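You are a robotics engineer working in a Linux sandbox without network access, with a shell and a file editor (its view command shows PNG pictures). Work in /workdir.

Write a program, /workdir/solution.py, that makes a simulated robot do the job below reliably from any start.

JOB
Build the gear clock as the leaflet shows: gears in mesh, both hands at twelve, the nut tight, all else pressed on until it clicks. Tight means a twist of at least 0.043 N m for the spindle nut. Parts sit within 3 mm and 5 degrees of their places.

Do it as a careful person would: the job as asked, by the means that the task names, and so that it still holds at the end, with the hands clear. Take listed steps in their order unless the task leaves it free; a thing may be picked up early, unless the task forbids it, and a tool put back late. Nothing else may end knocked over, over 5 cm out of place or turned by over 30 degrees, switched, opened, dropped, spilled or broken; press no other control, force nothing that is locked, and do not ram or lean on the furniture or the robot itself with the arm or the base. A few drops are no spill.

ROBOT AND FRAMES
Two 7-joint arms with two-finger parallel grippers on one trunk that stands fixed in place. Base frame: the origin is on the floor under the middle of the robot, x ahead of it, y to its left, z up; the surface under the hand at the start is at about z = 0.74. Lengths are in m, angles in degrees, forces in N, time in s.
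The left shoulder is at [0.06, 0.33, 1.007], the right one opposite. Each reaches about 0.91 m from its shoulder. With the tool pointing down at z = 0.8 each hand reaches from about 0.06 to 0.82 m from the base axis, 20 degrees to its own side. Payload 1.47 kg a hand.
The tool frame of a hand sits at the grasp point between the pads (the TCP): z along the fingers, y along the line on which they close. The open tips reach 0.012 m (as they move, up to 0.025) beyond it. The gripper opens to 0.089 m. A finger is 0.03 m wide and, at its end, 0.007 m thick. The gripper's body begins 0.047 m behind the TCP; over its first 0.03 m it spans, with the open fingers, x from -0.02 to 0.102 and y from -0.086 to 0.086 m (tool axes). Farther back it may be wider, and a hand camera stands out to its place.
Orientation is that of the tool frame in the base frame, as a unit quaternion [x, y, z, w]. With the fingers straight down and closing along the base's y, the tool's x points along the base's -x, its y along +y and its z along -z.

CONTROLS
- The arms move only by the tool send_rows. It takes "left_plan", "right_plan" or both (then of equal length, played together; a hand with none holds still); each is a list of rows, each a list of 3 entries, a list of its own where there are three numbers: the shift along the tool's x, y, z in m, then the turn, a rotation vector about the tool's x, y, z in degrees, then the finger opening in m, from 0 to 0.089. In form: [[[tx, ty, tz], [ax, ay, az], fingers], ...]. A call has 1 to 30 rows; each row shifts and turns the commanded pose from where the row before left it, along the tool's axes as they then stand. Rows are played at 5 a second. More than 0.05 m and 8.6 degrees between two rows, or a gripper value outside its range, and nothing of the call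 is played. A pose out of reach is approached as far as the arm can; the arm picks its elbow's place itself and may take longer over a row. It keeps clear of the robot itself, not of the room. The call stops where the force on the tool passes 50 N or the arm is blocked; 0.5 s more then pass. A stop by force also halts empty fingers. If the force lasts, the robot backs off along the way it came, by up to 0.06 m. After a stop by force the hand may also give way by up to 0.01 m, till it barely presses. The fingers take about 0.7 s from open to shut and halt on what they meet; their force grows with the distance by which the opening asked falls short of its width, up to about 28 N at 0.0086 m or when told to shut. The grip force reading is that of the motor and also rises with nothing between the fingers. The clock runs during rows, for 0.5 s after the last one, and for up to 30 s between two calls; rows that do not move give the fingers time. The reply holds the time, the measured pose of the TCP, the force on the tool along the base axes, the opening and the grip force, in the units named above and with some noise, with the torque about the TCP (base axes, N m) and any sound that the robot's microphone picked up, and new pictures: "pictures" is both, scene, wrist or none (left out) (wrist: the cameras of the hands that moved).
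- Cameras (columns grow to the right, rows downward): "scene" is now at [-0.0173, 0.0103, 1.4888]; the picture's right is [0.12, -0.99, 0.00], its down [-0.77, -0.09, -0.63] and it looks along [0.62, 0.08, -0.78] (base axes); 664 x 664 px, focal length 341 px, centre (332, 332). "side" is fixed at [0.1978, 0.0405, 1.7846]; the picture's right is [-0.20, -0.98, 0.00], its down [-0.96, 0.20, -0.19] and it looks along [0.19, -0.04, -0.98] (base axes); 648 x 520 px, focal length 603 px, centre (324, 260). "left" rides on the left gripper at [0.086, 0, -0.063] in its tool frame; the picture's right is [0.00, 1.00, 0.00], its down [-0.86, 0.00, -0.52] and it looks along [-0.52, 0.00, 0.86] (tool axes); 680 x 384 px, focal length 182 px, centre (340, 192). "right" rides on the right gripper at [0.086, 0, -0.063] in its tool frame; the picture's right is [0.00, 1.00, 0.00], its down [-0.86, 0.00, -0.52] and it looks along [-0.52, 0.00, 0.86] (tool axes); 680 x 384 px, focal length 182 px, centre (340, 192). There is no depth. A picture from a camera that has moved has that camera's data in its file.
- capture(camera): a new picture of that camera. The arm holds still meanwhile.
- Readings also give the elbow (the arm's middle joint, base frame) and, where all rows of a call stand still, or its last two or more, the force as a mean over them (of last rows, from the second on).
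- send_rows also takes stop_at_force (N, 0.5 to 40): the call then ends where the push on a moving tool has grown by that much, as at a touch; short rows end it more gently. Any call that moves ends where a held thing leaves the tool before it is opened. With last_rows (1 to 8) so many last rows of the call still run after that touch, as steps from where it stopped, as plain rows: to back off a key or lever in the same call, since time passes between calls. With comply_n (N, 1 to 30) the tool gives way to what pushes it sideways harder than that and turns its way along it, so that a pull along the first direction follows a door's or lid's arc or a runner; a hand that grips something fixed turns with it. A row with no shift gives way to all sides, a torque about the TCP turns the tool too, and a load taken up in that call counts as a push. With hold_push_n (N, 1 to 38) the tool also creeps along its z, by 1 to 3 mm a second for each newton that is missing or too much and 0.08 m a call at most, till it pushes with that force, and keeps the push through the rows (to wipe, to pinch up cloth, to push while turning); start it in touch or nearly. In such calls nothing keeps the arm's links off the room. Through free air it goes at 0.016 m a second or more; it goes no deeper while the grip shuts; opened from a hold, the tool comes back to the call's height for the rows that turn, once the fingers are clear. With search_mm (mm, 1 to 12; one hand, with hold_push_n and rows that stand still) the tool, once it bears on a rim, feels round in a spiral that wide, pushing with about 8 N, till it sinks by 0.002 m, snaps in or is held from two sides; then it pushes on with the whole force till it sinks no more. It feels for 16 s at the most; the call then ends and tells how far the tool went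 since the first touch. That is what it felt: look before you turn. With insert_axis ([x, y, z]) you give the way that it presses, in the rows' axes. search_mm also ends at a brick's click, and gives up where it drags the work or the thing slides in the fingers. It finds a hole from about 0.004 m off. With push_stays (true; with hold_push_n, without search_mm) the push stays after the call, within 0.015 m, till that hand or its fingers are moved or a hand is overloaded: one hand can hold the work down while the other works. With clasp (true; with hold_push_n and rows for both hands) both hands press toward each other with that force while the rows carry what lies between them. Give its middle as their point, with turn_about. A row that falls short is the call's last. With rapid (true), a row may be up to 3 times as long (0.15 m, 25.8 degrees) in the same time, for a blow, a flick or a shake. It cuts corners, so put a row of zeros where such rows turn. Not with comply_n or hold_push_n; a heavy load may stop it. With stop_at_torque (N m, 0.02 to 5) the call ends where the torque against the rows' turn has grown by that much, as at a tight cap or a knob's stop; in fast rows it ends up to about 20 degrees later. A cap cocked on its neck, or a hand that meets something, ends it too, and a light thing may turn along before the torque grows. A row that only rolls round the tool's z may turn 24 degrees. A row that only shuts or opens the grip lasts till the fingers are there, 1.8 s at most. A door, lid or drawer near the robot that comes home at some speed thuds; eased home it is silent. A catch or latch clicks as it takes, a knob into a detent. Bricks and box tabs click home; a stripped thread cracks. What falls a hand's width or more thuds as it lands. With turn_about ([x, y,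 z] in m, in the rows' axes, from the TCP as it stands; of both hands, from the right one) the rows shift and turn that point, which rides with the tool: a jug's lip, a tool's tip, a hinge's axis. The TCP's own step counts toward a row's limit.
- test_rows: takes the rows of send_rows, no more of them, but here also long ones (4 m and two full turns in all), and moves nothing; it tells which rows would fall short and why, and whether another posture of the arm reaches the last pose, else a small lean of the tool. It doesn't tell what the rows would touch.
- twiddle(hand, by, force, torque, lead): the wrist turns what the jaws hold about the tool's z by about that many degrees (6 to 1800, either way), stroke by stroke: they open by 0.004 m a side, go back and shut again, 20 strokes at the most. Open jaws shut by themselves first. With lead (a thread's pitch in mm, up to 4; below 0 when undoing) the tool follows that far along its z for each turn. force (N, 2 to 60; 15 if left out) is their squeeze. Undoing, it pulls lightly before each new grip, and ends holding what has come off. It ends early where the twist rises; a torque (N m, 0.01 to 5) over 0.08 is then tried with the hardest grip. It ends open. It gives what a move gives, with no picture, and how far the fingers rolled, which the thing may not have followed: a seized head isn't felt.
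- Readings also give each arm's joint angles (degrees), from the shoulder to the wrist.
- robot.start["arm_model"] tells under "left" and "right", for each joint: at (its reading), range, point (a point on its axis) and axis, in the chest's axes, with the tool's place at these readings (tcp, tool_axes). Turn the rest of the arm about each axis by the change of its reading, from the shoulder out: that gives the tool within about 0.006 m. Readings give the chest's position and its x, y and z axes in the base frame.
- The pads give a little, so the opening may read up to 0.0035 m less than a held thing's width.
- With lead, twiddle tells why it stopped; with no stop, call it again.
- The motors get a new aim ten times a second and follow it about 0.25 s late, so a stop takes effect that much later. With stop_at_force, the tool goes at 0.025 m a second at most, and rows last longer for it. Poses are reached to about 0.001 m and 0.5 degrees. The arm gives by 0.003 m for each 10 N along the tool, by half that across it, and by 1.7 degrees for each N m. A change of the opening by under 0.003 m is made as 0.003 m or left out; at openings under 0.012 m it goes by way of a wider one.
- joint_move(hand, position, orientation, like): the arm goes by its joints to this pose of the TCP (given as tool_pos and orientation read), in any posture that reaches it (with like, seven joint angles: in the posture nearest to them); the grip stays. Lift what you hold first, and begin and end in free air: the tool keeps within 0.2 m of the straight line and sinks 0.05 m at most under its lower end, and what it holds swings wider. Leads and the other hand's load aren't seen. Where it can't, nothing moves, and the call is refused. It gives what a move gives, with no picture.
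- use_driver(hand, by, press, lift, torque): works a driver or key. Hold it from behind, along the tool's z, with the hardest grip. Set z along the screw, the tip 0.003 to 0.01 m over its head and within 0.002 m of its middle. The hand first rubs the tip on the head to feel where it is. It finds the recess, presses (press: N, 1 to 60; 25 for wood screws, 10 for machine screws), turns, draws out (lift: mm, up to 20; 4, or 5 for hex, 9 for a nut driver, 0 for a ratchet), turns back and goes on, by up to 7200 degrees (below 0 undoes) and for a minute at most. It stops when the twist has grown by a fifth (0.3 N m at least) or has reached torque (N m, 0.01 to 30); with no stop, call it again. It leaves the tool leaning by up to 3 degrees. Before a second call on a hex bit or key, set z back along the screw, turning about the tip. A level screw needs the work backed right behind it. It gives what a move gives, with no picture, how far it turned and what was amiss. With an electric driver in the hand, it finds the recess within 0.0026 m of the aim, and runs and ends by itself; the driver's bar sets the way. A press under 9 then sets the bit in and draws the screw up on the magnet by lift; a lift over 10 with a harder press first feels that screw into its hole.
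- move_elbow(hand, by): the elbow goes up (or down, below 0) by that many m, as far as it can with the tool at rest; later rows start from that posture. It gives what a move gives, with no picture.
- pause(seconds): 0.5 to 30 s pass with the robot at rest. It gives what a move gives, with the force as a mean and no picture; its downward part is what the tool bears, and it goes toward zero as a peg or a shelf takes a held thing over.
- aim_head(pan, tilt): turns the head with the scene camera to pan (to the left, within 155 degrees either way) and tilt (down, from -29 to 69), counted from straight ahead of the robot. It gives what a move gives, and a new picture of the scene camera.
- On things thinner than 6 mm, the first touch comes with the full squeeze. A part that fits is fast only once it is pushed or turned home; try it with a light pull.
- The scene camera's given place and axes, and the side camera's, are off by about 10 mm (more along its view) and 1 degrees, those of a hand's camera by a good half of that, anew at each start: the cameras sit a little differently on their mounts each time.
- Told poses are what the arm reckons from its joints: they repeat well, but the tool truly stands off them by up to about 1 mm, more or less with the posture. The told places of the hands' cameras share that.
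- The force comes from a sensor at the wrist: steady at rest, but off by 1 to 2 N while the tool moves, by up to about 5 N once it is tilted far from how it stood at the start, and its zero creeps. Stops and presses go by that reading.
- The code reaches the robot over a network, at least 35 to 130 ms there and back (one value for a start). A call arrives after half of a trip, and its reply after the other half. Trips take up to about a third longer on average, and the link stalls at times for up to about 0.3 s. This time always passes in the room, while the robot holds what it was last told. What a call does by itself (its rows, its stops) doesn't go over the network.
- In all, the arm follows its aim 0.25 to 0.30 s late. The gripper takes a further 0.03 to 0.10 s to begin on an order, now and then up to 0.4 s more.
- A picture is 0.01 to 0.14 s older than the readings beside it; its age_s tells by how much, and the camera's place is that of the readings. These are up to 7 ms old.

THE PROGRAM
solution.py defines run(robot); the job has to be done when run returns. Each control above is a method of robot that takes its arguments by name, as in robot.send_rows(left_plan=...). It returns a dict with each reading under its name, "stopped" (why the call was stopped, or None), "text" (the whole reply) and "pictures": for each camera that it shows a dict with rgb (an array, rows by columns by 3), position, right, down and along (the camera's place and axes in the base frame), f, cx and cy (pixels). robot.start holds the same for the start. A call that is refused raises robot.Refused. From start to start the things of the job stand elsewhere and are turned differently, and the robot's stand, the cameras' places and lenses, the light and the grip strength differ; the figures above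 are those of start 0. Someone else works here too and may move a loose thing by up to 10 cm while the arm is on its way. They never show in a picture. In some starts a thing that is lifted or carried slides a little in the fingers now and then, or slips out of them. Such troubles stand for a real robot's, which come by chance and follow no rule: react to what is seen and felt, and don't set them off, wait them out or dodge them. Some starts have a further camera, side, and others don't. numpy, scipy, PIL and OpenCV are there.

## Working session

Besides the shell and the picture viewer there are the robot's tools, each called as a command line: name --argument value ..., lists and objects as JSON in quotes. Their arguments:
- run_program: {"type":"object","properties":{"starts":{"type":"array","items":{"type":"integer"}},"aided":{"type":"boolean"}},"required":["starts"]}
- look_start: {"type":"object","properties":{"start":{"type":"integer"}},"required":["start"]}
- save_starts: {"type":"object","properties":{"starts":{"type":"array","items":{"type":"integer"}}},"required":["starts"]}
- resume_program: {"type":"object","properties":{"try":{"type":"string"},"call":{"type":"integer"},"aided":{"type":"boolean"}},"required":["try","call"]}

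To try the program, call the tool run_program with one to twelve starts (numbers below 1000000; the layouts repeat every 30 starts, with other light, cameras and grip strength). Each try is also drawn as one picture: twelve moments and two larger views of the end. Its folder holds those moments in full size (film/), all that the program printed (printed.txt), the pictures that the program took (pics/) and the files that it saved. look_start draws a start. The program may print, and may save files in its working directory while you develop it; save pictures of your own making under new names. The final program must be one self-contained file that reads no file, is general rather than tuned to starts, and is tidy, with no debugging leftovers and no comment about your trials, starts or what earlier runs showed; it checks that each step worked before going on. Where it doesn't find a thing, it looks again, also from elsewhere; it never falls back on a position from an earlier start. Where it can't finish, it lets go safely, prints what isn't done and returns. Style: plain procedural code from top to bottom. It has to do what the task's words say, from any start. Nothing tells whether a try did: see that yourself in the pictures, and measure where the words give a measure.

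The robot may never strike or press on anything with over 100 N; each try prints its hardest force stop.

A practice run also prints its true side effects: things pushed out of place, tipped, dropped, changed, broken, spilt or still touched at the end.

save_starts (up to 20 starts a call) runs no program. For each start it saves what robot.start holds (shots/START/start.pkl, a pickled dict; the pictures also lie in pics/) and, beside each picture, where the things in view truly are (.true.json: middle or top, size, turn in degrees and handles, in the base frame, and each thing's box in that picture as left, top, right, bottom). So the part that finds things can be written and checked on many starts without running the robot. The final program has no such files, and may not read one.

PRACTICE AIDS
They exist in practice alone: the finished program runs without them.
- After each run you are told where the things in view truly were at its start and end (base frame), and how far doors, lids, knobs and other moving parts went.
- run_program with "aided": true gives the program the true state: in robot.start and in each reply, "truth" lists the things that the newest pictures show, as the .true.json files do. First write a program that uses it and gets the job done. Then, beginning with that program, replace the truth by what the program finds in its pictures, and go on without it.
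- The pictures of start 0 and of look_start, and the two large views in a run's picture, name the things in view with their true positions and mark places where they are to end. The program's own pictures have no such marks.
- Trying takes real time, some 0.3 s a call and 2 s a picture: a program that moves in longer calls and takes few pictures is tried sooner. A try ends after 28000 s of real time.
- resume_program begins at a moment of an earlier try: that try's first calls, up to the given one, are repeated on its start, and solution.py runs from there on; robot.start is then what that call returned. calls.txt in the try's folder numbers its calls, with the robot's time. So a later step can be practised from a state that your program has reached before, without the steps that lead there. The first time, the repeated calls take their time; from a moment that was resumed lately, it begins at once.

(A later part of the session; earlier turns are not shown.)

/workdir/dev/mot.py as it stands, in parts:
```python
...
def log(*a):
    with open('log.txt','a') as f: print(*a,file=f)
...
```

```bash
cd /workdir; ls; ls dev runs; cat dev/core.py
```

```text
dev
pics
runs
shots
solution.py
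start0
dev:
a.png
b.png
ba.npy
ba.py
ba_view.py
base.py
core.py
e1.py
e2.py
e3.py
e4.py
fitgeo.py
fitgeo2.py
leaf.py
leaf0.png
leaf1.png
leaf2.png
leaf3.png
leaf4.png
leaf5.png
leaf6.png
leaf7.png
leaf8.png
m0.png
m12.png
m18.png
m24.png
m6.png
mont.py
mot.py
pink.py
s.png
t1.py
t2.py
tri.py
truth.py
vis.py

runs:
003_start0
004_start0
005_start0
006_start0
import cv2
import numpy as np
from scipy.spatial.transform import Rotation

UP = np.array([0.0, 0.0, 1.0])


def spin(degrees):
    """Rotation matrices about the vertical."""
    c, s = np.cos(np.radians(degrees)), np.sin(np.radians(degrees))
    o = np.zeros_like(c)
    return np.stack([c, -s, o, s, c, o, o, o, o + 1], -1).reshape(np.shape(c) + (3, 3))


def turned(rotvec):
    return Rotation.from_rotvec(rotvec, degrees=True).as_matrix()


def unit(v):
    return v / (np.linalg.norm(v, axis=-1, keepdims=True) + 1e-12)


def wall(points, normals, profile):
    """Outline of an upright wall: per point its outward normal and a rib of (inset, height) steps."""
    profile = np.array(list(profile) + [profile[-1]] * (6 - len(profile)), float)
    out = np.c_[unit(np.array(normals, float)), np.zeros(len(points))]
    foot = np.c_[points, np.zeros(len(points))]
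    ribs = foot[:, None] - out[:, None] * profile[:, :1] + UP * profile[:, 1:]
    return np.concatenate([out[:, None], ribs], 1)


def ring(radius, profile, count, centre=(0, 0)):
    out = spin(np.arange(count) * 360 / count)[:, :2, 0]
    return wall(np.add(centre, radius * out), out, profile)


def edge(start, end, profile, count):
    """A straight wall whose outside lies to the right of the way from start to end."""
    way = np.subtract(end, start)
    points = start + way * (np.arange(count)[:, None] + 0.5) / count
    return wall(points, [[way[1], -way[0]]] * count, profile)


def mirrored(corners, profile, counts):
    """Walls along a chain of corners and along its mirror image in the x axis."""
    walls = []
    for (ax, ay), (bx, by), count in zip(corners, corners[1:], counts):
        walls += [edge((bx, by), (ax, ay), profile, count), edge((ax, -ay), (bx, -by), profile, count)]
    return np.concatenate(walls)


def dome(height, depth, radius):
    angles = np.radians([0, 20, 40, 60, 80])
    return [(0, 0)] + list(zip(radius * (1 - np.cos(angles)), height - depth + depth * np.sin(angles)))


def gear_outline(teeth):
    pitch = 1.5 * teeth
    tooth = mirrored([(pitch - 3, 1.9), (pitch - 0.5, 1.9), (pitch + 2.5, 0.65)], [(0, 0), (0, 3.5)], [1, 2])
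    tip = edge((pitch + 2.5, -0.6), (pitch + 2.5, 0.6), [(0, 0), (0, 3.5)], 1)
    rim = [np.concatenate([tooth, tip]) @ spin(360 * k / teeth).T for k in range(teeth)]
    return np.concatenate(rim + [ring(7.7, [(0, 12.7)], 24), ring(3.1, [(0, 12.7)], 16)])


def make_view(picture, mount=np.zeros(6)):
    u, _, v = np.linalg.svd(np.array([picture["right"], picture["down"], picture["along"]]).T)
    view = dict(told_eye=1000 * np.array(picture["position"]), told_axes=u @ v, f=picture["f"],
                centre=np.array([picture["cx"], picture["cy"]]) - 0.5,
                rgb=cv2.GaussianBlur(picture["rgb"].astype(np.float32), (0, 0), 0.5))
    return mounted(view, mount)


def mounted(view, mount):
    """The view with its camera shifted and turned on its mount."""
    axes = view["told_axes"]
    return dict(view, eye=view["told_eye"] + axes @ mount[:3], axes=axes @ turned(mount[3:]))


def project(view, points):
    local = (points - view["eye"]) @ view["axes"]
    return local[..., :2] / np.maximum(local[..., 2:], 1e-3) * view["f"] + view["centre"]


def in_picture(view, pixels):
    height, width = view["rgb"].shape[:2]
    return ((pixels > 3) & (pixels < [width - 4, height - 4])).all(-1)


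def sample(image, pixels):
    """Bilinear samples of an image at any array of pixel positions."""
    flat = np.clip(pixels, -9, 9999).astype(np.float32).reshape(-1, 2)
    padded = np.zeros((-(-len(flat) // 1024) * 1024, 2), np.float32)
    padded[:len(flat)] = flat
    values = cv2.remap(image, padded.reshape(-1, 1024, 2), None, cv2.INTER_LINEAR, borderMode=cv2.BORDER_REPLICATE)
    return values.reshape((-1,) + image.shape[2:])[:len(flat)].reshape(pixels.shape[:-1] + image.shape[2:])


def placed(points, pose):
    """Points of a thing in the base frame; a pose is x, y, z and the turn about the vertical."""
    return points @ np.swapaxes(spin(pose[..., 3]), -1, -2) + pose[..., None, :3]


def contour(view, outline, pose):
    """The point of each rib that the camera sees against the background."""
    out, ribs = outline[:, 0], outline[:, 1:]
    sight = (view["eye"] - pose[:3]) @ spin(pose[3]) - ribs[:, 0]
    side = out * sight[:, 2:] - UP * (out * sight).sum(1, keepdims=True)
    return ribs[np.arange(len(ribs)), np.einsum("nki,ni->nk", ribs, side).argmax(1)]


def drawn(view, outline, pose):
    """Contour points, their pixels and the outward normals in the picture."""
    points = contour(view, outline, pose)
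    pixels = project(view, placed(points, pose))
    along = unit(project(view, placed(points + 0.1 * np.cross(UP, outline[:, 0]), pose)) - pixels)
    return points, pixels, np.c_[-along[:, 1], along[:, 0]]


def find_edges(view, pixels, normals, reach, tint=None):
    """Offsets along the normals to the nearest clear edge, and which of them are clear."""
    steps = np.arange(-reach - 1, reach + 1.01, 0.25)
    colours = sample(view["rgb"], pixels[:, None] + steps[:, None] * normals[:, None])
    change = colours[:, :-4] - colours[:, 4:]
    strength = np.linalg.norm(change, axis=-1) if tint is None else change @ tint
    steps = steps[2:-2]
    best = (strength * np.exp(-0.5 * (steps / reach) ** 2))[:, 2:-2].argmax(1) + 2
    peak = strength[np.arange(len(best)), best]
    weight = np.clip(strength - 0.6 * peak[:, None], 0, None) * (abs(steps - steps[best, None]) < 1.3)
    offsets = (weight * steps).sum(1) / (weight.sum(1) + 1e-9)
    return offsets, (peak > 8) & in_picture(view, pixels)


def fit_outline(scene, outline, start, spread, reaches, tint=None):
    """Fits parameters so that an outline lies on the edges in the pictures.

    scene(parameters) lists (view, pose) pairs; spread is the prior's width for each parameter.
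    Returns the parameters and, per pair, which outline points lie on an edge.
    """
    start, spread = np.array(start, float), np.array(spread, float)
    values = start.copy()
    for reach in reaches:
        matches = []
        for view, pose in scene(values):
            points, pixels, normals = drawn(view, outline, pose)
            offsets, clear = find_edges(view, pixels, normals, reach, tint)
            matches.append((points, pixels + offsets[:, None] * normals, normals, clear))

        def misses(trial):
            return np.concatenate([((project(view, placed(points, pose)) - found) * normals).sum(1)
                                   for (view, pose), (points, found, normals, _) in zip(scene(trial), matches)])

        clear = np.concatenate([match[3] for match in matches])
        scale = max(0.35, reach / 4)
        miss = misses(values)
        slope = np.stack([(misses(values + step) - miss) / 1e-3 for step in 1e-3 * np.eye(len(values))], 1)
        slope[~clear] = 0
        change = np.zeros(len(values))
        for _ in range(4):
            weight = 0.3 / (scale ** 2 + (miss + slope @ change) ** 2)
            change = -np.linalg.solve(slope.T @ (slope * weight[:, None]) + np.diag(spread ** -2),
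                                      slope.T @ (weight * miss) + (values - start) / spread ** 2)
        values = values + change
    return values, (clear & (abs(misses(values)) < 0.6)).reshape(len(matches), -1)


def edge_scores(view, outline, poses):
    """How well the outline lies on edges of its own direction, for poses near one another."""
    scores = np.zeros(len(poses))
    for yaw in np.unique(poses[:, 3]):
        group = poses[:, 3] == yaw
        points, _, normals = drawn(view, outline, poses[group].mean(0))
        pixels = project(view, placed(points, poses[group]))
        across, along = 0.7 * normals, 0.7 * normals[:, ::-1] * [1, -1]
        strength = [np.linalg.norm(sample(view["rgb"], pixels + step) - sample(view["rgb"], pixels - step), axis=-1)
                    for step in (across, along)]
        excess = np.clip(strength[0] - strength[1], 0, None) * in_picture(view, pixels)
        scores[group] = (excess / (excess + 12)).mean(1)
    return scores


def around(pose, reach, step, turns=(0,)):
    shifts = np.arange(-reach, reach + 1e-6, step)
    return pose + np.array([[x, y, 0, turn] for turn in turns for x in shifts for y in shifts])


FLAT = [(0, 0)]
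WARM = np.array([1, -0.5, -0.5])
DIAL = (-58, 4)
AXLES = [(42, 38), (80.6, 23.95), (77.3, -14), (42.95, -26.55)]
PLAQUE = np.concatenate(
    [ring(59.35, [(0, 0), (0, 2.3)], 120, DIAL)] + [ring(8, [(0, 0), (0, 1.1)], 24, axle) for axle in AXLES]
    + [edge((-108, 80.45), (108, 80.45), FLAT, 70), edge((108, -80.45), (-108, -80.45), FLAT, 70),
       edge((120.55, 68), (120.55, -68), FLAT, 44), edge((-120.55, -68), (-120.55, 68), FLAT, 44)])
BLADE = [(0, 0), (0, 1.2)]
OUT = dict(brass=gear_outline(16), silver=gear_outline(11), copper=gear_outline(14), black=gear_outline(10),
    cap=ring(6.4, dome(12.1, 4.3, 6.4), 48), pearl=ring(6.05, dome(13.3, 4.4, 6.05), 48),
    nut=ring(6.9, [(0, 0), (0, 10), (2, 10.6)], 48),
    hour=np.concatenate([ring(8.45, [(0, 0), (0, 8.5)], 40), ring(4.3, [(0, 8.5)], 16), mirrored([(9, 1.25), (16, 1.25), (20, 5), (29, 0)], BLADE, [4, 4, 7])]),
    minute=np.concatenate([ring(6.95, [(0, 0), (0, 8.5)], 40), ring(3.25, [(0, 8.5)], 16), mirrored([(8, 1.25), (26, 1.25), (30, 3), (39, 0)], BLADE, [10, 3, 6])]),
    rose=np.concatenate([ring(13.1, [(0, 0), (0, 8.5)], 60), ring(1.2, [(0, 18.3)], 16), ring(5, [(0, 19.5)], 24)]))
TEETH = dict(brass=16, silver=11, copper=14, black=10)
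```

```bash
cd /workdir; cat dev/mot.py; cat dev/e4.py; cat dev/truth.py
```

```text
import pickle
np.set_printoptions(suppress=True,linewidth=200,precision=2)
DOWN = np.array([[-1.,0,0],[0,1,0],[0,0,-1]])
Z=[0,0,0]
S={}
LOG=[]
def log(*a):
    with open('log.txt','a') as f: print(*a,file=f)
def pose(h):
    r=S['r']; return 1000*np.array(r[h+'_tool_pos']), Rotation.from_quat(r[h+'_orientation']).as_matrix()
def extra(r): return {k:v for k,v in r.items() if not k.startswith(('left_','right_','chest','head','text','pictures','clock','stopped','truth','arm_model','left joints','right joints'))}
def show(h,tag=''):
    r=S['r'];p,R=pose(h)
    log(tag,p.round(1),'e',(p-S[h][0]).round(1),Rotation.from_matrix(R@S[h][1].T).as_rotvec(degrees=True).round(1),'t',r['clock'],'F',r[h+'_force'],'M',r[h+'_moment'][2],'gap',round(1000*r[h+'_finger_gap'],1),r[h+'_finger_force'],(r['stopped'] or '')[:110],extra(r) or '')
def send(h,rows,tag='',**k):
    r=S['robot'].send_rows(**{h+'_plan':[[list(np.array(s)/1000),list(t),g/1000] for s,t,g in rows]},**k); S['r']=r
    p,R=S[h]
    for s,t,g in rows:
        p=p+R@np.array(s); R=R@turned(t)
    S[h]=(p,R); S[h+'g']=rows[-1][2]
    if r['stopped'] or 'hold_push_n' in k: S[h]=(pose(h)[0],pose(h)[1] if any(np.any(t) for s,t,g in rows) else R)
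    if tag: show(h,tag)
    return r
def move(h,p,yaw=None,g=None,step=45,wait=1,tag='move',**k):
    if g is None: g=S[h+'g']
    p0,R0=S[h]; p=np.array(p,float)
    R=R0 if yaw is None else spin(yaw)@DOWN
    rv=Rotation.from_matrix(R0.T@R).as_rotvec(degrees=True)
    n=max(1,int(np.ceil(np.linalg.norm(p-p0)/step)),int(np.ceil(np.linalg.norm(rv)/8)))
    rows=[[(R0@turned(rv*i/n)).T@(p-p0)/n,rv/n,g] for i in range(n)]+[[Z,Z,g]]*wait
    while rows:
        r=send(h,rows[:30],**k); rows=rows[30:]
        if r['stopped']: break
    if tag: show(h,tag)
    return r
def snap(cam,tag=''):
    r=S['robot'].capture(camera=cam)
    p=dict(r['pictures'][cam]); p['tag']=tag; p['cam']=cam
    p['read']={k:v for k,v in S['r'].items() if k not in('pictures','truth','arm_model')}
    LOG.append(p)
    return make_view(p,MOUNT.get(cam,np.zeros(6)))
def init(robot):
    S['robot']=robot; S['r']=dict(robot.start)
    for h in('left','right'): S[h+'g']=min(89,1000*robot.start[h+'_finger_gap']); S[h]=pose(h)
def dump(name='log.pkl'):
    pickle.dump(LOG,open(name,'wb'))
MOUNT=dict(left=np.array([-4.68,0.33,-4.4,-0.24,-0.18,0.07]),right=np.array([0.49,-1.12,0.32,-0.34,0.06,0.66]))
TIP=25.1
PL=np.array([419.7,86.6,759,174.0])
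def grab(h,kind,xy,yaw,width,tipz,turn=0):
    move(h,[*xy,830],yaw,width+12,tag='')
    move(h,[*xy,746+tipz+TIP+4],wait=2,tag='')
    p=pose(h)[0]; move(h,S[h][0]+np.r_[np.array(xy)-p[:2],-4],wait=1,tag='at')
    send(h,[[Z,Z,0]]*2,'grip')
    p,R=pose(h); S['held']=np.r_[xy[0]-p[0],xy[1]-p[1],746-p[2],turn]; S['heldyaw']=yaw
    move(h,S[h][0]+[0,0,50],tag='lift')
def hover(h,kind,xy,z,yaw):
    """part's bottom at z over plaque point xy; returns tool xy that centres it"""
    global PL
    held=np.r_[spin(yaw-S['heldyaw'])@S['held'][:3],S['held'][3]+yaw-S['heldyaw']]
    t=placed(np.array([[*xy,z]]),PL)[0]
    move(h,np.r_[(t-held[:3])[:2],S[h][0][2]],yaw,tag='')
    move(h,t-held[:3],wait=2,tag='hover')
    v=snap(h,'hover '+kind); p=pose(h)[0]
    PL,on=fit_outline(lambda x:[(v,x)],PLAQUE,PL,[3,3,1,1],[4,3,2,1.5,1.5],WARM)
    x,on2=fit_outline(lambda x:[(v,x)],OUT[kind],held+np.r_[p,0],[2,2,.01,5],[2,1.5,1.2,1.2])
    t=placed(np.array([[*xy,z]]),PL)[0]
    log(kind,'plaque',PL,on.sum(),'held shift',spin(-yaw)@(x-held-np.r_[p,0])[:3],'yaw',x[3].round(1),held[3],on2.mean().round(2),'corr',t[:2]-x[:2])
    S['heldz']=held[2]; S['partyaw']=x[3]
    return p[:2]+t[:2]-x[:2]
def align(h,txy,z):
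    """goes to told txy with the part's bottom z over the plaque"""
    p=pose(h)[0]; move(h,np.r_[S[h][0][:2]+txy-p[:2],PL[2]+z-S['heldz']],wait=2,tag='')
    for i in range(3):
        p=pose(h)[0]; e=txy-p[:2]; log('  align err',e)
        if np.linalg.norm(e)<0.4: break
        move(h,S[h][0]+np.r_[e*0.8,0],wait=1,tag='')
def lower(h,d,f,step=2):
    n=int(np.ceil(d/step)); r=send(h,[[[0,0,d/n],Z,S[h+'g']]]*n,'lower %g'%f,stop_at_force=f)
    log('     bottom at',(pose(h)[0][2]+S['heldz']-PL[2]).round(1)); return r
def release(h,width):
    send(h,[[Z,Z,width+8]]*2,'open'); move(h,S[h][0]+[0,0,45],tag='')
def run(robot):
    init(robot)
    move('right',[350,-380,1000],-30,tag='')
    h='left'
    G=[('brass',[368.6,277.95],-0.5),('silver',[366.7,357.9],19.7),('copper',[448.8,359.85],8),('black',[450.7,277.9],15.9)]
    prev=None
    for (k,xy,ph),ax in zip(G,AXLES):
        log('=====',k)
        grab(h,k,xy,30,16,5.5,ph)
        yaw=30; N=TEETH[k]
        if prev:
            n0,ph0,ax0=prev; b=np.degrees(np.arctan2(ax[1]-ax0[1],ax[0]-ax0[0]))+PL[3]
            want=b+180+((b-ph0)*n0+180)/N
            yaw=30+((want-ph)*N+180)%360/N-180/N
        t=hover(h,k,ax,26,yaw); align(h,t,22); lower(h,25,4); lower(h,6,15,1)
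        prev=(N,S['partyaw'],ax); release(h,16); snap(h,'after')
    for i,ax in enumerate(AXLES):
        log('===== cap')
        grab(h,'cap',[396.7+46*(i-1),428.05],30,13,2)
        t=hover(h,'cap',ax,26,30); align(h,t+np.array([[0,0],[0.7,0],[0,1.2],[1.8,0]][i]),22); lower(h,12,3,1)
        for f in (8,15,25): lower(h,12,f,1)
        release(h,13); snap(h,'after')
    move(h,[350,420,1000],40,tag='')
    h='right'
    for i,a in enumerate((0,90)):
        log('===== pearl')
        grab(h,'pearl',np.array([359.8,-188.1])+(i-1)*52*spin(-97)[:2,0],-20,12,2)
        ax=DIAL+47*spin(a)[:2,0]
        t=hover(h,'pearl',ax,14,-20); align(h,t+np.array([[0,0],[0,1.2]][i]),10); lower(h,12,3,1)
        for f in (8,15,25): lower(h,12,f,1)
        release(h,12); snap(h,'after')
    for k,xy,w in (('hour',[485.6,-150.55],17),('minute',[479.2,-202.2],14)):
        log('=====',k)
        grab(h,k,xy,-7,w,2.5,-7)
        t=hover(h,k,DIAL,36,-96); align(h,t,32); lower(h,34,3,1.5)
        for f in (8,15,25): lower(h,12,f,1)
        release(h,w); snap(h,'after')
    log('===== rose')
    grab(h,'rose',[413.4,-196.2],-20,29,2); t=hover(h,'rose',(-1,64),12,-20); align(h,t,8); lower(h,12,3,1)
    for f in (8,15,25): lower(h,12,f,1)
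    release(h,29); snap(h,'after')
    log('===== nut')
    grab(h,'nut',[475.2,-256.1],-20,14,2); t=hover(h,'nut',DIAL,36,-20); align(h,t,32); lower(h,14,3,1)
    dump()
import json,glob,numpy as np
def things(i):
    th={}
    for f in glob.glob(f'/workdir/shots/{i}/pics/*.true.json'):
        for t in json.load(open(f))['things']: th[(t['name'],tuple(t['centre']))]=t
    return list(th.values())
```

```bash
cd /workdir; cat runs/006_start0/log.txt | cut -c1-220 | tail -120; tail -12 runs/006_start0/calls.txt
```

```text
     bottom at 15.6
lower 15 [344.7 108.6 800.8] e [0. 0. 0.] [-0.1 -0.3 -0.1] t 163.9 F [0.6, -0.2, -0.7] M 0.0 gap 12.9 27.6 stopped in row 9 (left hand): the force on the tool changed by as much as was asked; the commanded pose now li {'
     bottom at 14.2
lower 25 [345.1 108.8 797.5] e [0.4 0.2 8.7] [-0.1 -0.4 -0.1] t 166.9 F [-4.3, 4.1, 20.8] M -0.01 gap 12.9 28.1  
     bottom at 10.9
open [344.9 108.9 797.5] e [0.2 0.3 8.7] [-0.1 -0.1 -0.1] t 169.0 F [0.0, 0.1, -0.6] M 0.0 gap 20.6 0.1  
===== cap
at [488.9 428.5 772.5] e [ 0.2  1.1 -0.6] [0. 0. 0.] t 175.2 F [0.2, 0.4, -0.2] M 0.01 gap 24.8 0.2  
grip [488.8 428.5 772.4] e [ 0.1  1.1 -0.7] [0. 0. 0.] t 176.4 F [0.2, 0.5, -0.3] M 0.0 gap 12.9 27.9  
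lift [488.4 428.1 823.6] e [-0.3  0.7  0.5] [ 0.   0.  -0.1] t 177.7 F [-0.1, 0.1, -0.6] M 0.0 gap 12.9 27.8  
hover [379.9 119.4 811.5] e [ 0.2  1.3 -0.2] [0. 0. 0.] t 181.3 F [-0.2, 0.0, -0.4] M 0.0 gap 12.9 27.7  
cap plaque [419.29  87.16 759.32 173.92] 254 held shift [ 0.32  1.07 -0.  ] yaw 0.0 0.0 0.83 corr [-0.15 -1.93]
  align err [0.45 0.27]
  align err [0.45 0.27]
  align err [-0.85  0.27]
lower 3 [380.8 117.5 804.1] e [0. 0. 0.] [0.1 0.  0. ] t 187.5 F [-1.1, 0.1, -0.3] M 0.0 gap 12.9 28.2 stopped in row 6 (left hand): the force on the tool changed by as much as was asked; the commanded pose now li 
     bottom at 18.4
lower 8 [380.6 117.5 801.1] e [0. 0. 0.] [0.1 0.  0. ] t 189.7 F [-1.2, 0.5, 0.8] M 0.0 gap 12.9 28.0 stopped in row 8 (left hand): the force on the tool changed by as much as was asked; the commanded pose now li 
     bottom at 15.4
lower 15 [380.5 118.  799.7] e [0. 0. 0.] [ 0.1  0.  -0.1] t 191.6 F [-0.8, 0.3, -0.7] M -0.01 gap 12.9 28.2 stopped in row 7 (left hand): the force on the tool changed by as much as was asked; the commanded pose now li 
     bottom at 14.0
lower 25 [381.1 117.9 797.4] e [ 0.6 -0.1  9.7] [ 0.   0.  -0.1] t 194.6 F [-8.7, 6.5, 20.7] M -0.04 gap 12.9 28.0  
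     bottom at 11.7
open [381.  117.9 797.4] e [ 0.5 -0.1  9.7] [0. 0. 0.] t 196.3 F [0.0, 0.1, -0.4] M 0.0 gap 20.6 0.1  
===== pearl
at [ 366.1 -136.9  773.6] e [-0.2  0.4  0.5] [-0.1  0.1  0.1] t 204.5 F [0.2, 0.1, 0.1] M 0.0 gap 23.4 0.0  
grip [ 366.1 -136.9  773.6] e [-0.2  0.4  0.5] [-0.1  0.1  0.1] t 205.7 F [0.0, 0.2, 0.0] M 0.01 gap 0.0 22.6  
lift [ 365.9 -136.5  823.5] e [-0.4  0.8  0.4] [0.  0.2 0.1] t 206.9 F [0.1, 0.0, 0.0] M 0.0 gap 0.0 22.9  
hover [430.4  82.3 801.3] e [0.6 0.7 0.4] [-0.1  0.2  0.2] t 210.2 F [-0.1, 0.0, -0.1] M 0.01 gap 0.0 23.0  
pearl plaque [419.64  85.9  759.23 173.93] 249 held shift [-2.47 -0.97 -0.  ] yaw -0.0 0.0 0.19 corr [ 2.36 -1.89]
  align err [-0.24 -0.19]
lower 3 [433.1  80.9 791. ] e [0. 0. 0.] [-0.1  0.2  0.2] t 214.1 F [-0.3, -0.2, 1.0] M 0.01 gap 0.0 22.2 stopped in row 10 (right hand): the force on the tool changed by as much as was asked; the commanded pose now  
     bottom at 4.2
lower 8 [433.4  80.7 791. ] e [0. 0. 0.] [-0.1  0.2  0.2] t 216.0 F [-0.1, 0.4, 0.7] M 0.0 gap 0.0 22.9 stopped in row 7 (right hand): the force on the tool changed by as much as was asked; the commanded pose now l 
     bottom at 4.2
lower 15 [433.   80.8 791. ] e [0. 0. 0.] [0.1 0.1 0.2] t 218.1 F [0.1, 0.3, 0.6] M 0.01 gap 0.0 22.9 stopped in row 8 (right hand): the force on the tool changed by as much as was asked; the commanded pose now l 
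     bottom at 4.2
lower 25 [433.4  81.1 790.8] e [ 0.4  0.3 11.8] [ 0.3 -0.1  0.2] t 221.1 F [-5.8, -6.4, 21.7] M 0.01 gap 0.0 23.1  
     bottom at 4.0
open [433.6  81.6 790.3] e [ 0.6  0.8 11.3] [0.  0.1 0.2] t 222.9 F [0.1, 0.1, 0.0] M 0.0 gap 19.9 0.1  
===== pearl
at [ 360.1 -187.6  772.1] e [-0.4 -0.1 -1. ] [ 0.1 -0.   0.1] t 228.8 F [0.1, 0.3, 0.1] M 0.01 gap 24.1 0.0  
grip [ 360.1 -187.6  772.1] e [-0.4 -0.1 -1. ] [ 0.1 -0.   0.1] t 230.1 F [0.1, -0.1, 0.1] M 0.0 gap 11.5 28.2  
lift [ 359.7 -188.4  822.2] e [-0.8 -0.9 -0.9] [0.1 0.1 0.1] t 231.3 F [0.0, 0.1, -0.1] M 0.0 gap 11.5 27.2  
hover [471.4  29.2 799.2] e [-0.8 -0.4 -0.1] [0.1 0.1 0.2] t 234.6 F [0.0, 0.3, 0.1] M 0.01 gap 11.5 28.0  
pearl plaque [419.37  85.56 759.19 174.  ] 210 held shift [ 0.04  0.75 -0.  ] yaw 0.0 0.0 0.62 corr [ 0.32 -0.61]
  align err [-0.68  0.39]
  align err [ 0.52 -0.71]
  align err [-0.68  0.19]
lower 3 [471.4  29.1 792.9] e [0. 0. 0.] [0.  0.1 0.2] t 240.7 F [0.0, 0.1, 0.1] M 0.01 gap 11.5 27.8 stopped in row 6 (right hand): the force on the tool changed by as much as was asked; the commanded pose now l 
     bottom at 7.6
lower 8 [471.4  28.9 792.7] e [0. 0. 0.] [0.  0.1 0.2] t 242.2 F [0.1, -0.3, 0.2] M 0.0 gap 11.5 28.6 stopped in row 5 (right hand): the force on the tool changed by as much as was asked; the commanded pose now l 
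     bottom at 7.4
lower 15 [471.2  28.7 789.5] e [0. 0. 0.] [-0.1  0.   0.2] t 244.5 F [0.2, 0.0, -5.0] M 0.0 gap 11.5 28.0 stopped in row 8 (right hand): the force on the tool changed by as much as was asked; the commanded pose now l {'h
     bottom at 4.2
lower 25 [472.1  29.4 786.9] e [0.9 0.7 9.4] [-0.  -0.2 -0. ] t 247.5 F [-3.7, -7.4, 12.8] M -0.01 gap 11.9 28.2  
     bottom at 1.6
open [472.1  29.3 786.9] e [0.9 0.6 9.4] [-0.  -0.2 -0. ] t 249.2 F [0.1, -0.1, -0.1] M 0.01 gap 20.3 0.0  
===== hour
at [ 485.8 -150.9  776.3] e [0.  0.5 2.7] [ 0.1 -0.1 -0.1] t 254.6 F [0.1, 0.1, 0.0] M 0.01 gap 28.3 0.0  
grip [ 485.8 -150.8  776.6] e [0.  0.6 3. ] [ 0.1 -0.1 -0.1] t 255.8 F [0.1, 0.3, 0.5] M 0.01 gap 16.8 28.1  
lift [ 485.5 -150.6  826.1] e [-0.3  0.8  2.5] [ 0.1 -0.  -0.1] t 257.0 F [0.2, 0.2, 0.0] M 0.01 gap 16.8 27.8  
hover [476.6  76.9 828.8] e [0.2 1.6 3. ] [ 0.1 -0.2 -0. ] t 261.5 F [0.2, 0.1, -0.5] M 0.01 gap 16.8 28.0  
hour plaque [420.12  86.71 758.92 174.15] 302 held shift [-0.11  0.19 -0.  ] yaw -95.5 -96.0 0.66 corr [ 0.36 -0.37]
  align err [0.06 0.93]
  align err [ 0.36 -0.27]
  align err [ 0.36 -0.07]
lower 3 [476.8  76.  802. ] e [0. 0. 0.] [ 0.1 -0.2 -0. ] t 269.0 F [0.2, 0.2, -0.2] M 0.02 gap 16.8 28.0 stopped in row 18 (right hand): the force on the tool changed by as much as was asked; the commanded pose now  
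     bottom at 12.5
lower 8 [477.4  76.  794.9] e [0. 0. 0.] [ 0.1 -0.2 -0. ] t 272.1 F [0.2, -0.1, 0.8] M 0.01 gap 16.8 27.9 stopped in row 12 (right hand): the force on the tool changed by as much as was asked; the commanded pose now  
     bottom at 5.4
lower 15 [477.9  77.5 790. ] e [0.5 1.5 7.1] [ 0.1 -0.3 -0.1] t 275.1 F [-2.8, -2.5, 11.4] M 0.01 gap 16.8 28.5  
     bottom at 0.5
lower 25 [478.1  78.2 785.7] e [ 0.7  2.2 14.8] [ 0.2 -0.1 -0.2] t 278.1 F [-8.4, -6.9, 25.1] M -0.01 gap 16.8 27.4  
     bottom at -3.8
open [478.1  78.  785.8] e [ 0.7  2.  14.9] [ 0.1  0.1 -0.2] t 279.8 F [-0.1, 0.3, 0.1] M 0.01 gap 24.8 0.0  
===== minute
at [ 479.2 -202.1  773.5] e [ 0.   0.2 -0.1] [ 0.2 -0.  -0.3] t 286.6 F [0.2, 0.2, -0.1] M 0.02 gap 24.8 0.1  
grip [ 479.2 -202.1  773.7] e [0.  0.2 0.1] [ 0.2 -0.   0.2] t 287.8 F [0.2, 0.0, 0.1] M 0.01 gap 14.0 28.3  
lift [ 479.  -202.   823.4] e [-0.2  0.3 -0.2] [0.4 0.1 0.1] t 289.0 F [0.3, -0.1, -0.2] M 0.01 gap 14.0 28.0  
hover [478.   77.7 822.6] e [ 0.5  0.9 -0. ] [ 0.1 -0.1 -0.2] t 293.5 F [0.3, 0.0, 0.1] M 0.02 gap 14.0 27.6  
minute plaque [420.26  86.83 759.06 174.16] 301 held shift [ 0.03  0.   -0.  ] yaw -95.9 -96.0 0.77 corr [-0.35 -0.72]
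  align err [0.95 0.68]
  align err [-0.25  0.18]
lower 3 [478.   76.9 815.7] e [0. 0. 0.] [ 0.1 -0.1 -0.2] t 297.4 F [0.0, 0.2, -0.1] M 0.02 gap 14.0 27.7 stopped in row 5 (right hand): the force on the tool changed by as much as was asked; the commanded pose now l 
     bottom at 28.9
lower 8 [478.   76.9 808.3] e [0. 0. 0.] [ 0.1 -0.1 -0.2] t 300.6 F [0.0, 0.2, 0.0] M 0.02 gap 14.0 27.8 stopped in row 12 (right hand): the force on the tool changed by as much as was asked; the commanded pose now  
     bottom at 21.5
lower 15 [477.5  76.7 801.4] e [-0.5 -0.2  5.1] [-0.  -0.2 -0.2] t 303.6 F [-3.6, -4.4, 7.3] M 0.02 gap 14.0 27.9  
     bottom at 14.6
lower 25 [478.   78.2 797.5] e [ 0.   1.3 13.2] [ 0.2 -0.2 -0.2] t 306.6 F [-9.5, -8.3, 22.0] M 0.0 gap 14.0 28.1  
     bottom at 10.7
open [478.   78.1 797.8] e [ 0.   1.2 13.5] [ 0.1 -0.1 -0.2] t 308.7 F [0.2, 0.1, 0.0] M 0.02 gap 22.0 0.1  
===== rose
at [ 413.5 -196.8  773.4] e [-0.2 -0.1  0.3] [-0.1  0.2 -0. ] t 315.0 F [0.0, 0.1, -0.2] M 0.01 gap 40.9 0.0  
grip [ 413.4 -196.7  773.5] e [-0.3 -0.   0.4] [-0.1  0.2 -0. ] t 316.3 F [0.0, 0.4, 0.3] M 0.02 gap 29.0 27.7  
lift [ 413.2 -196.5  823.9] e [-0.5  0.2  0.8] [-0.1  0.2 -0. ] t 317.5 F [0.2, 0.0, -0.2] M 0.0 gap 29.0 27.9  
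hover [413.9  22.8 799.4] e [-0.8  0.2  0.8] [ 0.3 -0.1  0.1] t 320.5 F [0.1, 0.1, 0.0] M 0.02 gap 29.0 27.8  
rose plaque [420.    86.46 759.34 174.38] 210 held shift [0.47 0.27 0.  ] yaw 0.0 0.0 0.55 corr [ 0.29 -0.73]
  align err [-0.71  0.17]
  align err [0.39 0.27]
  align err [-1.01 -1.03]
lower 3 [414.   22.2 790.7] e [0. 0. 0.] [ 0.4 -0.2 -0. ] t 327.2 F [0.0, -0.1, -0.1] M 0.01 gap 29.0 27.8 stopped in row 8 (right hand): the force on the tool changed by as much as was asked; the commanded pose now l 
     bottom at 3.9
lower 8 [414.   22.1 787. ] e [0. 0. 0.] [ 0.3 -0.1  0.1] t 329.7 F [0.1, -0.1, 1.0] M 0.01 gap 29.0 27.8 stopped in row 9 (right hand): the force on the tool changed by as much as was asked; the commanded pose now l 
     bottom at 0.2
lower 15 [414.   22.1 787. ] e [0. 0. 0.] [ 0.3 -0.1  0.1] t 332.2 F [-0.4, -0.4, 1.7] M 0.01 gap 29.0 27.8 stopped in row 10 (right hand): the force on the tool changed by as much as was asked; the commanded pose now  
     bottom at 0.2
lower 25 [414.4  22.2 785.6] e [ 0.4  0.1 10.6] [ 0.4 -0.3 -0. ] t 335.2 F [-6.5, -7.6, 22.1] M 0.01 gap 29.0 28.2  {'heard': 'snap'}
     bottom at -1.2
open [414.3  22.1 785.5] e [ 0.3  0.  10.5] [ 0.4 -0.3 -0. ] t 336.8 F [0.0, 0.3, -0.1] M 0.02 gap 37.4 0.0  
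===== nut
at [ 475.5 -256.7  772.2] e [-0.8 -1.  -0.9] [ 0.2  0.1 -0. ] t 342.8 F [0.0, 0.4, 0.0] M 0.01 gap 25.5 0.0  
grip [ 475.4 -256.7  772.2] e [-0.9 -1.  -0.9] [ 0.2  0.1 -0. ] t 344.0 F [0.1, 0.4, 0.1] M 0.01 gap 13.6 27.8  
lift [ 475.  -256.6  822. ] e [-1.3 -0.9 -1.1] [ 0.3 -0.1 -0. ] t 345.2 F [0.0, 0.5, -0.3] M 0.01 gap 13.6 27.7  
hover [477.   74.6 821.1] e [-0.5 -1.6 -0.4] [0.2 0.1 0.1] t 348.9 F [0.1, 0.2, 0.0] M 0.01 gap 13.6 27.7  
nut plaque [419.6   86.62 759.08 174.28] 227 held shift [-0.15  0.22  0.  ] yaw -0.0 0.0 0.77 corr [0.17 1.4 ]
  align err [-0.23 -0.3 ]
lower 3 [477.7  76.1 813.1] e [0. 0. 0.] [0.2 0.1 0.1] t 351.9 F [-0.1, 0.0, 0.1] M 0.0 gap 13.6 28.2 stopped in row 5 (right hand): the force on the tool changed by as much as was asked; the commanded pose now l 
     bottom at 27.8
230 337.9 s send_rows
231 337.9 s capture
232 340.3 s send_rows
233 341.8 s send_rows
234 342.8 s send_rows
235 344.0 s send_rows
236 345.2 s send_rows
237 347.6 s send_rows
238 348.9 s send_rows
239 349.0 s capture
240 350.2 s send_rows
241 351.9 s send_rows
```

View /workdir/start0/pics/000_scene.png

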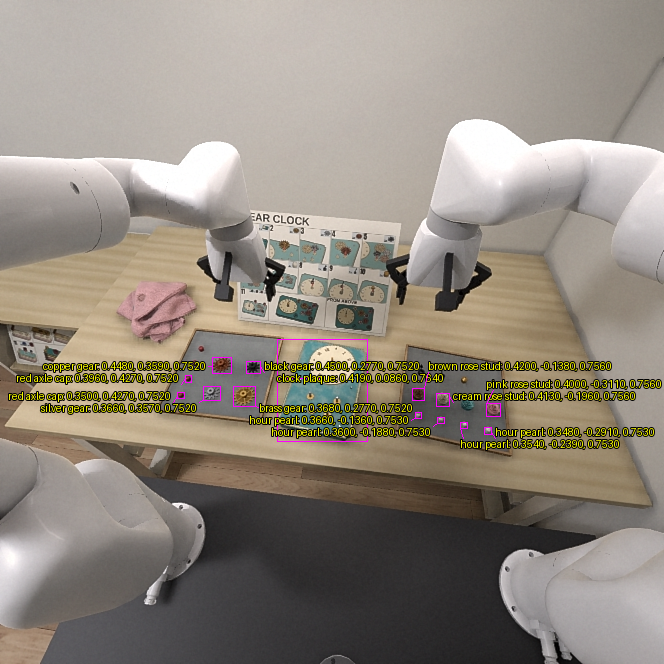

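View /workdir/dev/leaf.py

```text
     1	import pickle,cv2,numpy as np
     2	L=pickle.load(open('runs/003_start0/log.pkl','rb'))
     3	P=[r['pictures'][c] for t,c,r in L if t=='leaf']
     4	up=np.array([0.49,0,0.87]); up/=np.linalg.norm(up)
     5	def rect(p,res=0.00025):
     6	    ys=np.arange(0.39,-0.08,-res); ss=np.arange(0.34,-0.01,-res)
     7	    Y,Sx=np.meshgrid(ys,ss)
     8	    X=np.array([0.60,0,0.74])+Sx[...,None]*up+Y[...,None]*np.array([0,1,0])
     9	    d=X-p['position']; z=d@p['along']
    10	    u=d@p['right']/z*p['f']+p['cx']; v=d@p['down']/z*p['f']+p['cy']
    11	    return cv2.remap(p['rgb'][:,:,::-1],u.astype('f4'),v.astype('f4'),cv2.INTER_LANCZOS4)
    12	for i,p in enumerate(P): cv2.imwrite(f'dev/leaf{i}.png',rect(p))
    13	
```

```bash
cd /workdir; python3 -c "
import pickle,cv2,numpy as np
L=pickle.load(open('runs/006_start0/log.pkl','rb'))
print([(i,p['tag'],p['cam']) for i,p in enumerate(L)])
ims=[cv2.resize(L[i]['rgb'][:,:,::-1],None,fx=1.5,fy=1.5,interpolation=cv2.INTER_CUBIC) for i in (-6,-4,-2,-1)]
cv2.imwrite('dev/a.png',np.vstack([np.hstack(ims[:2]),np.hstack(ims[2:])]))
"; ls runs/006_start0 runs/006_start0/film; python3 -c "
import cv2
for i in range(9): print(cv2.imread(f'/workdir/dev/leaf{i}.png').shape)"
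```

```text
[(0, 'hover brass', 'left'), (1, 'after', 'left'), (2, 'hover silver', 'left'), (3, 'after', 'left'), (4, 'hover copper', 'left'), (5, 'after', 'left'), (6, 'hover black', 'left'), (7, 'after', 'left'), (8, 'hover cap', 'left'), (9, 'after', 'left'), (10, 'hover cap', 'left'), (11, 'after', 'left'), (12, 'hover cap', 'left'), (13, 'after', 'left'), (14, 'hover cap', 'left'), (15, 'after', 'left'), (16, 'hover pearl', 'right'), (17, 'after', 'right'), (18, 'hover pearl', 'right'), (19, 'after', 'right'), (20, 'hover hour', 'right'), (21, 'after', 'right'), (22, 'hover minute', 'right'), (23, 'after', 'right'), (24, 'hover rose', 'right'), (25, 'after', 'right'), (26, 'hover nut', 'right')]
runs/006_start0:
calls.txt
film
film.png
log.pkl
log.txt
pics
printed.txt
solution.py

runs/006_start0/film:
00_0s.png
01_24s.png
02_42s.png
03_66s.png
04_90s.png
05_108s.png
06_134s.png
07_158s.png
08_197s.png
09_248s.png
10_293s.png
11_352s.png
(1400, 1880, 3)
(1400, 1880, 3)
(1400, 1880, 3)
(1400, 1880, 3)
(1400, 1880, 3)
(1400, 1880, 3)
(1400, 1880, 3)
(1400, 1880, 3)
(1400, 1880, 3)
```

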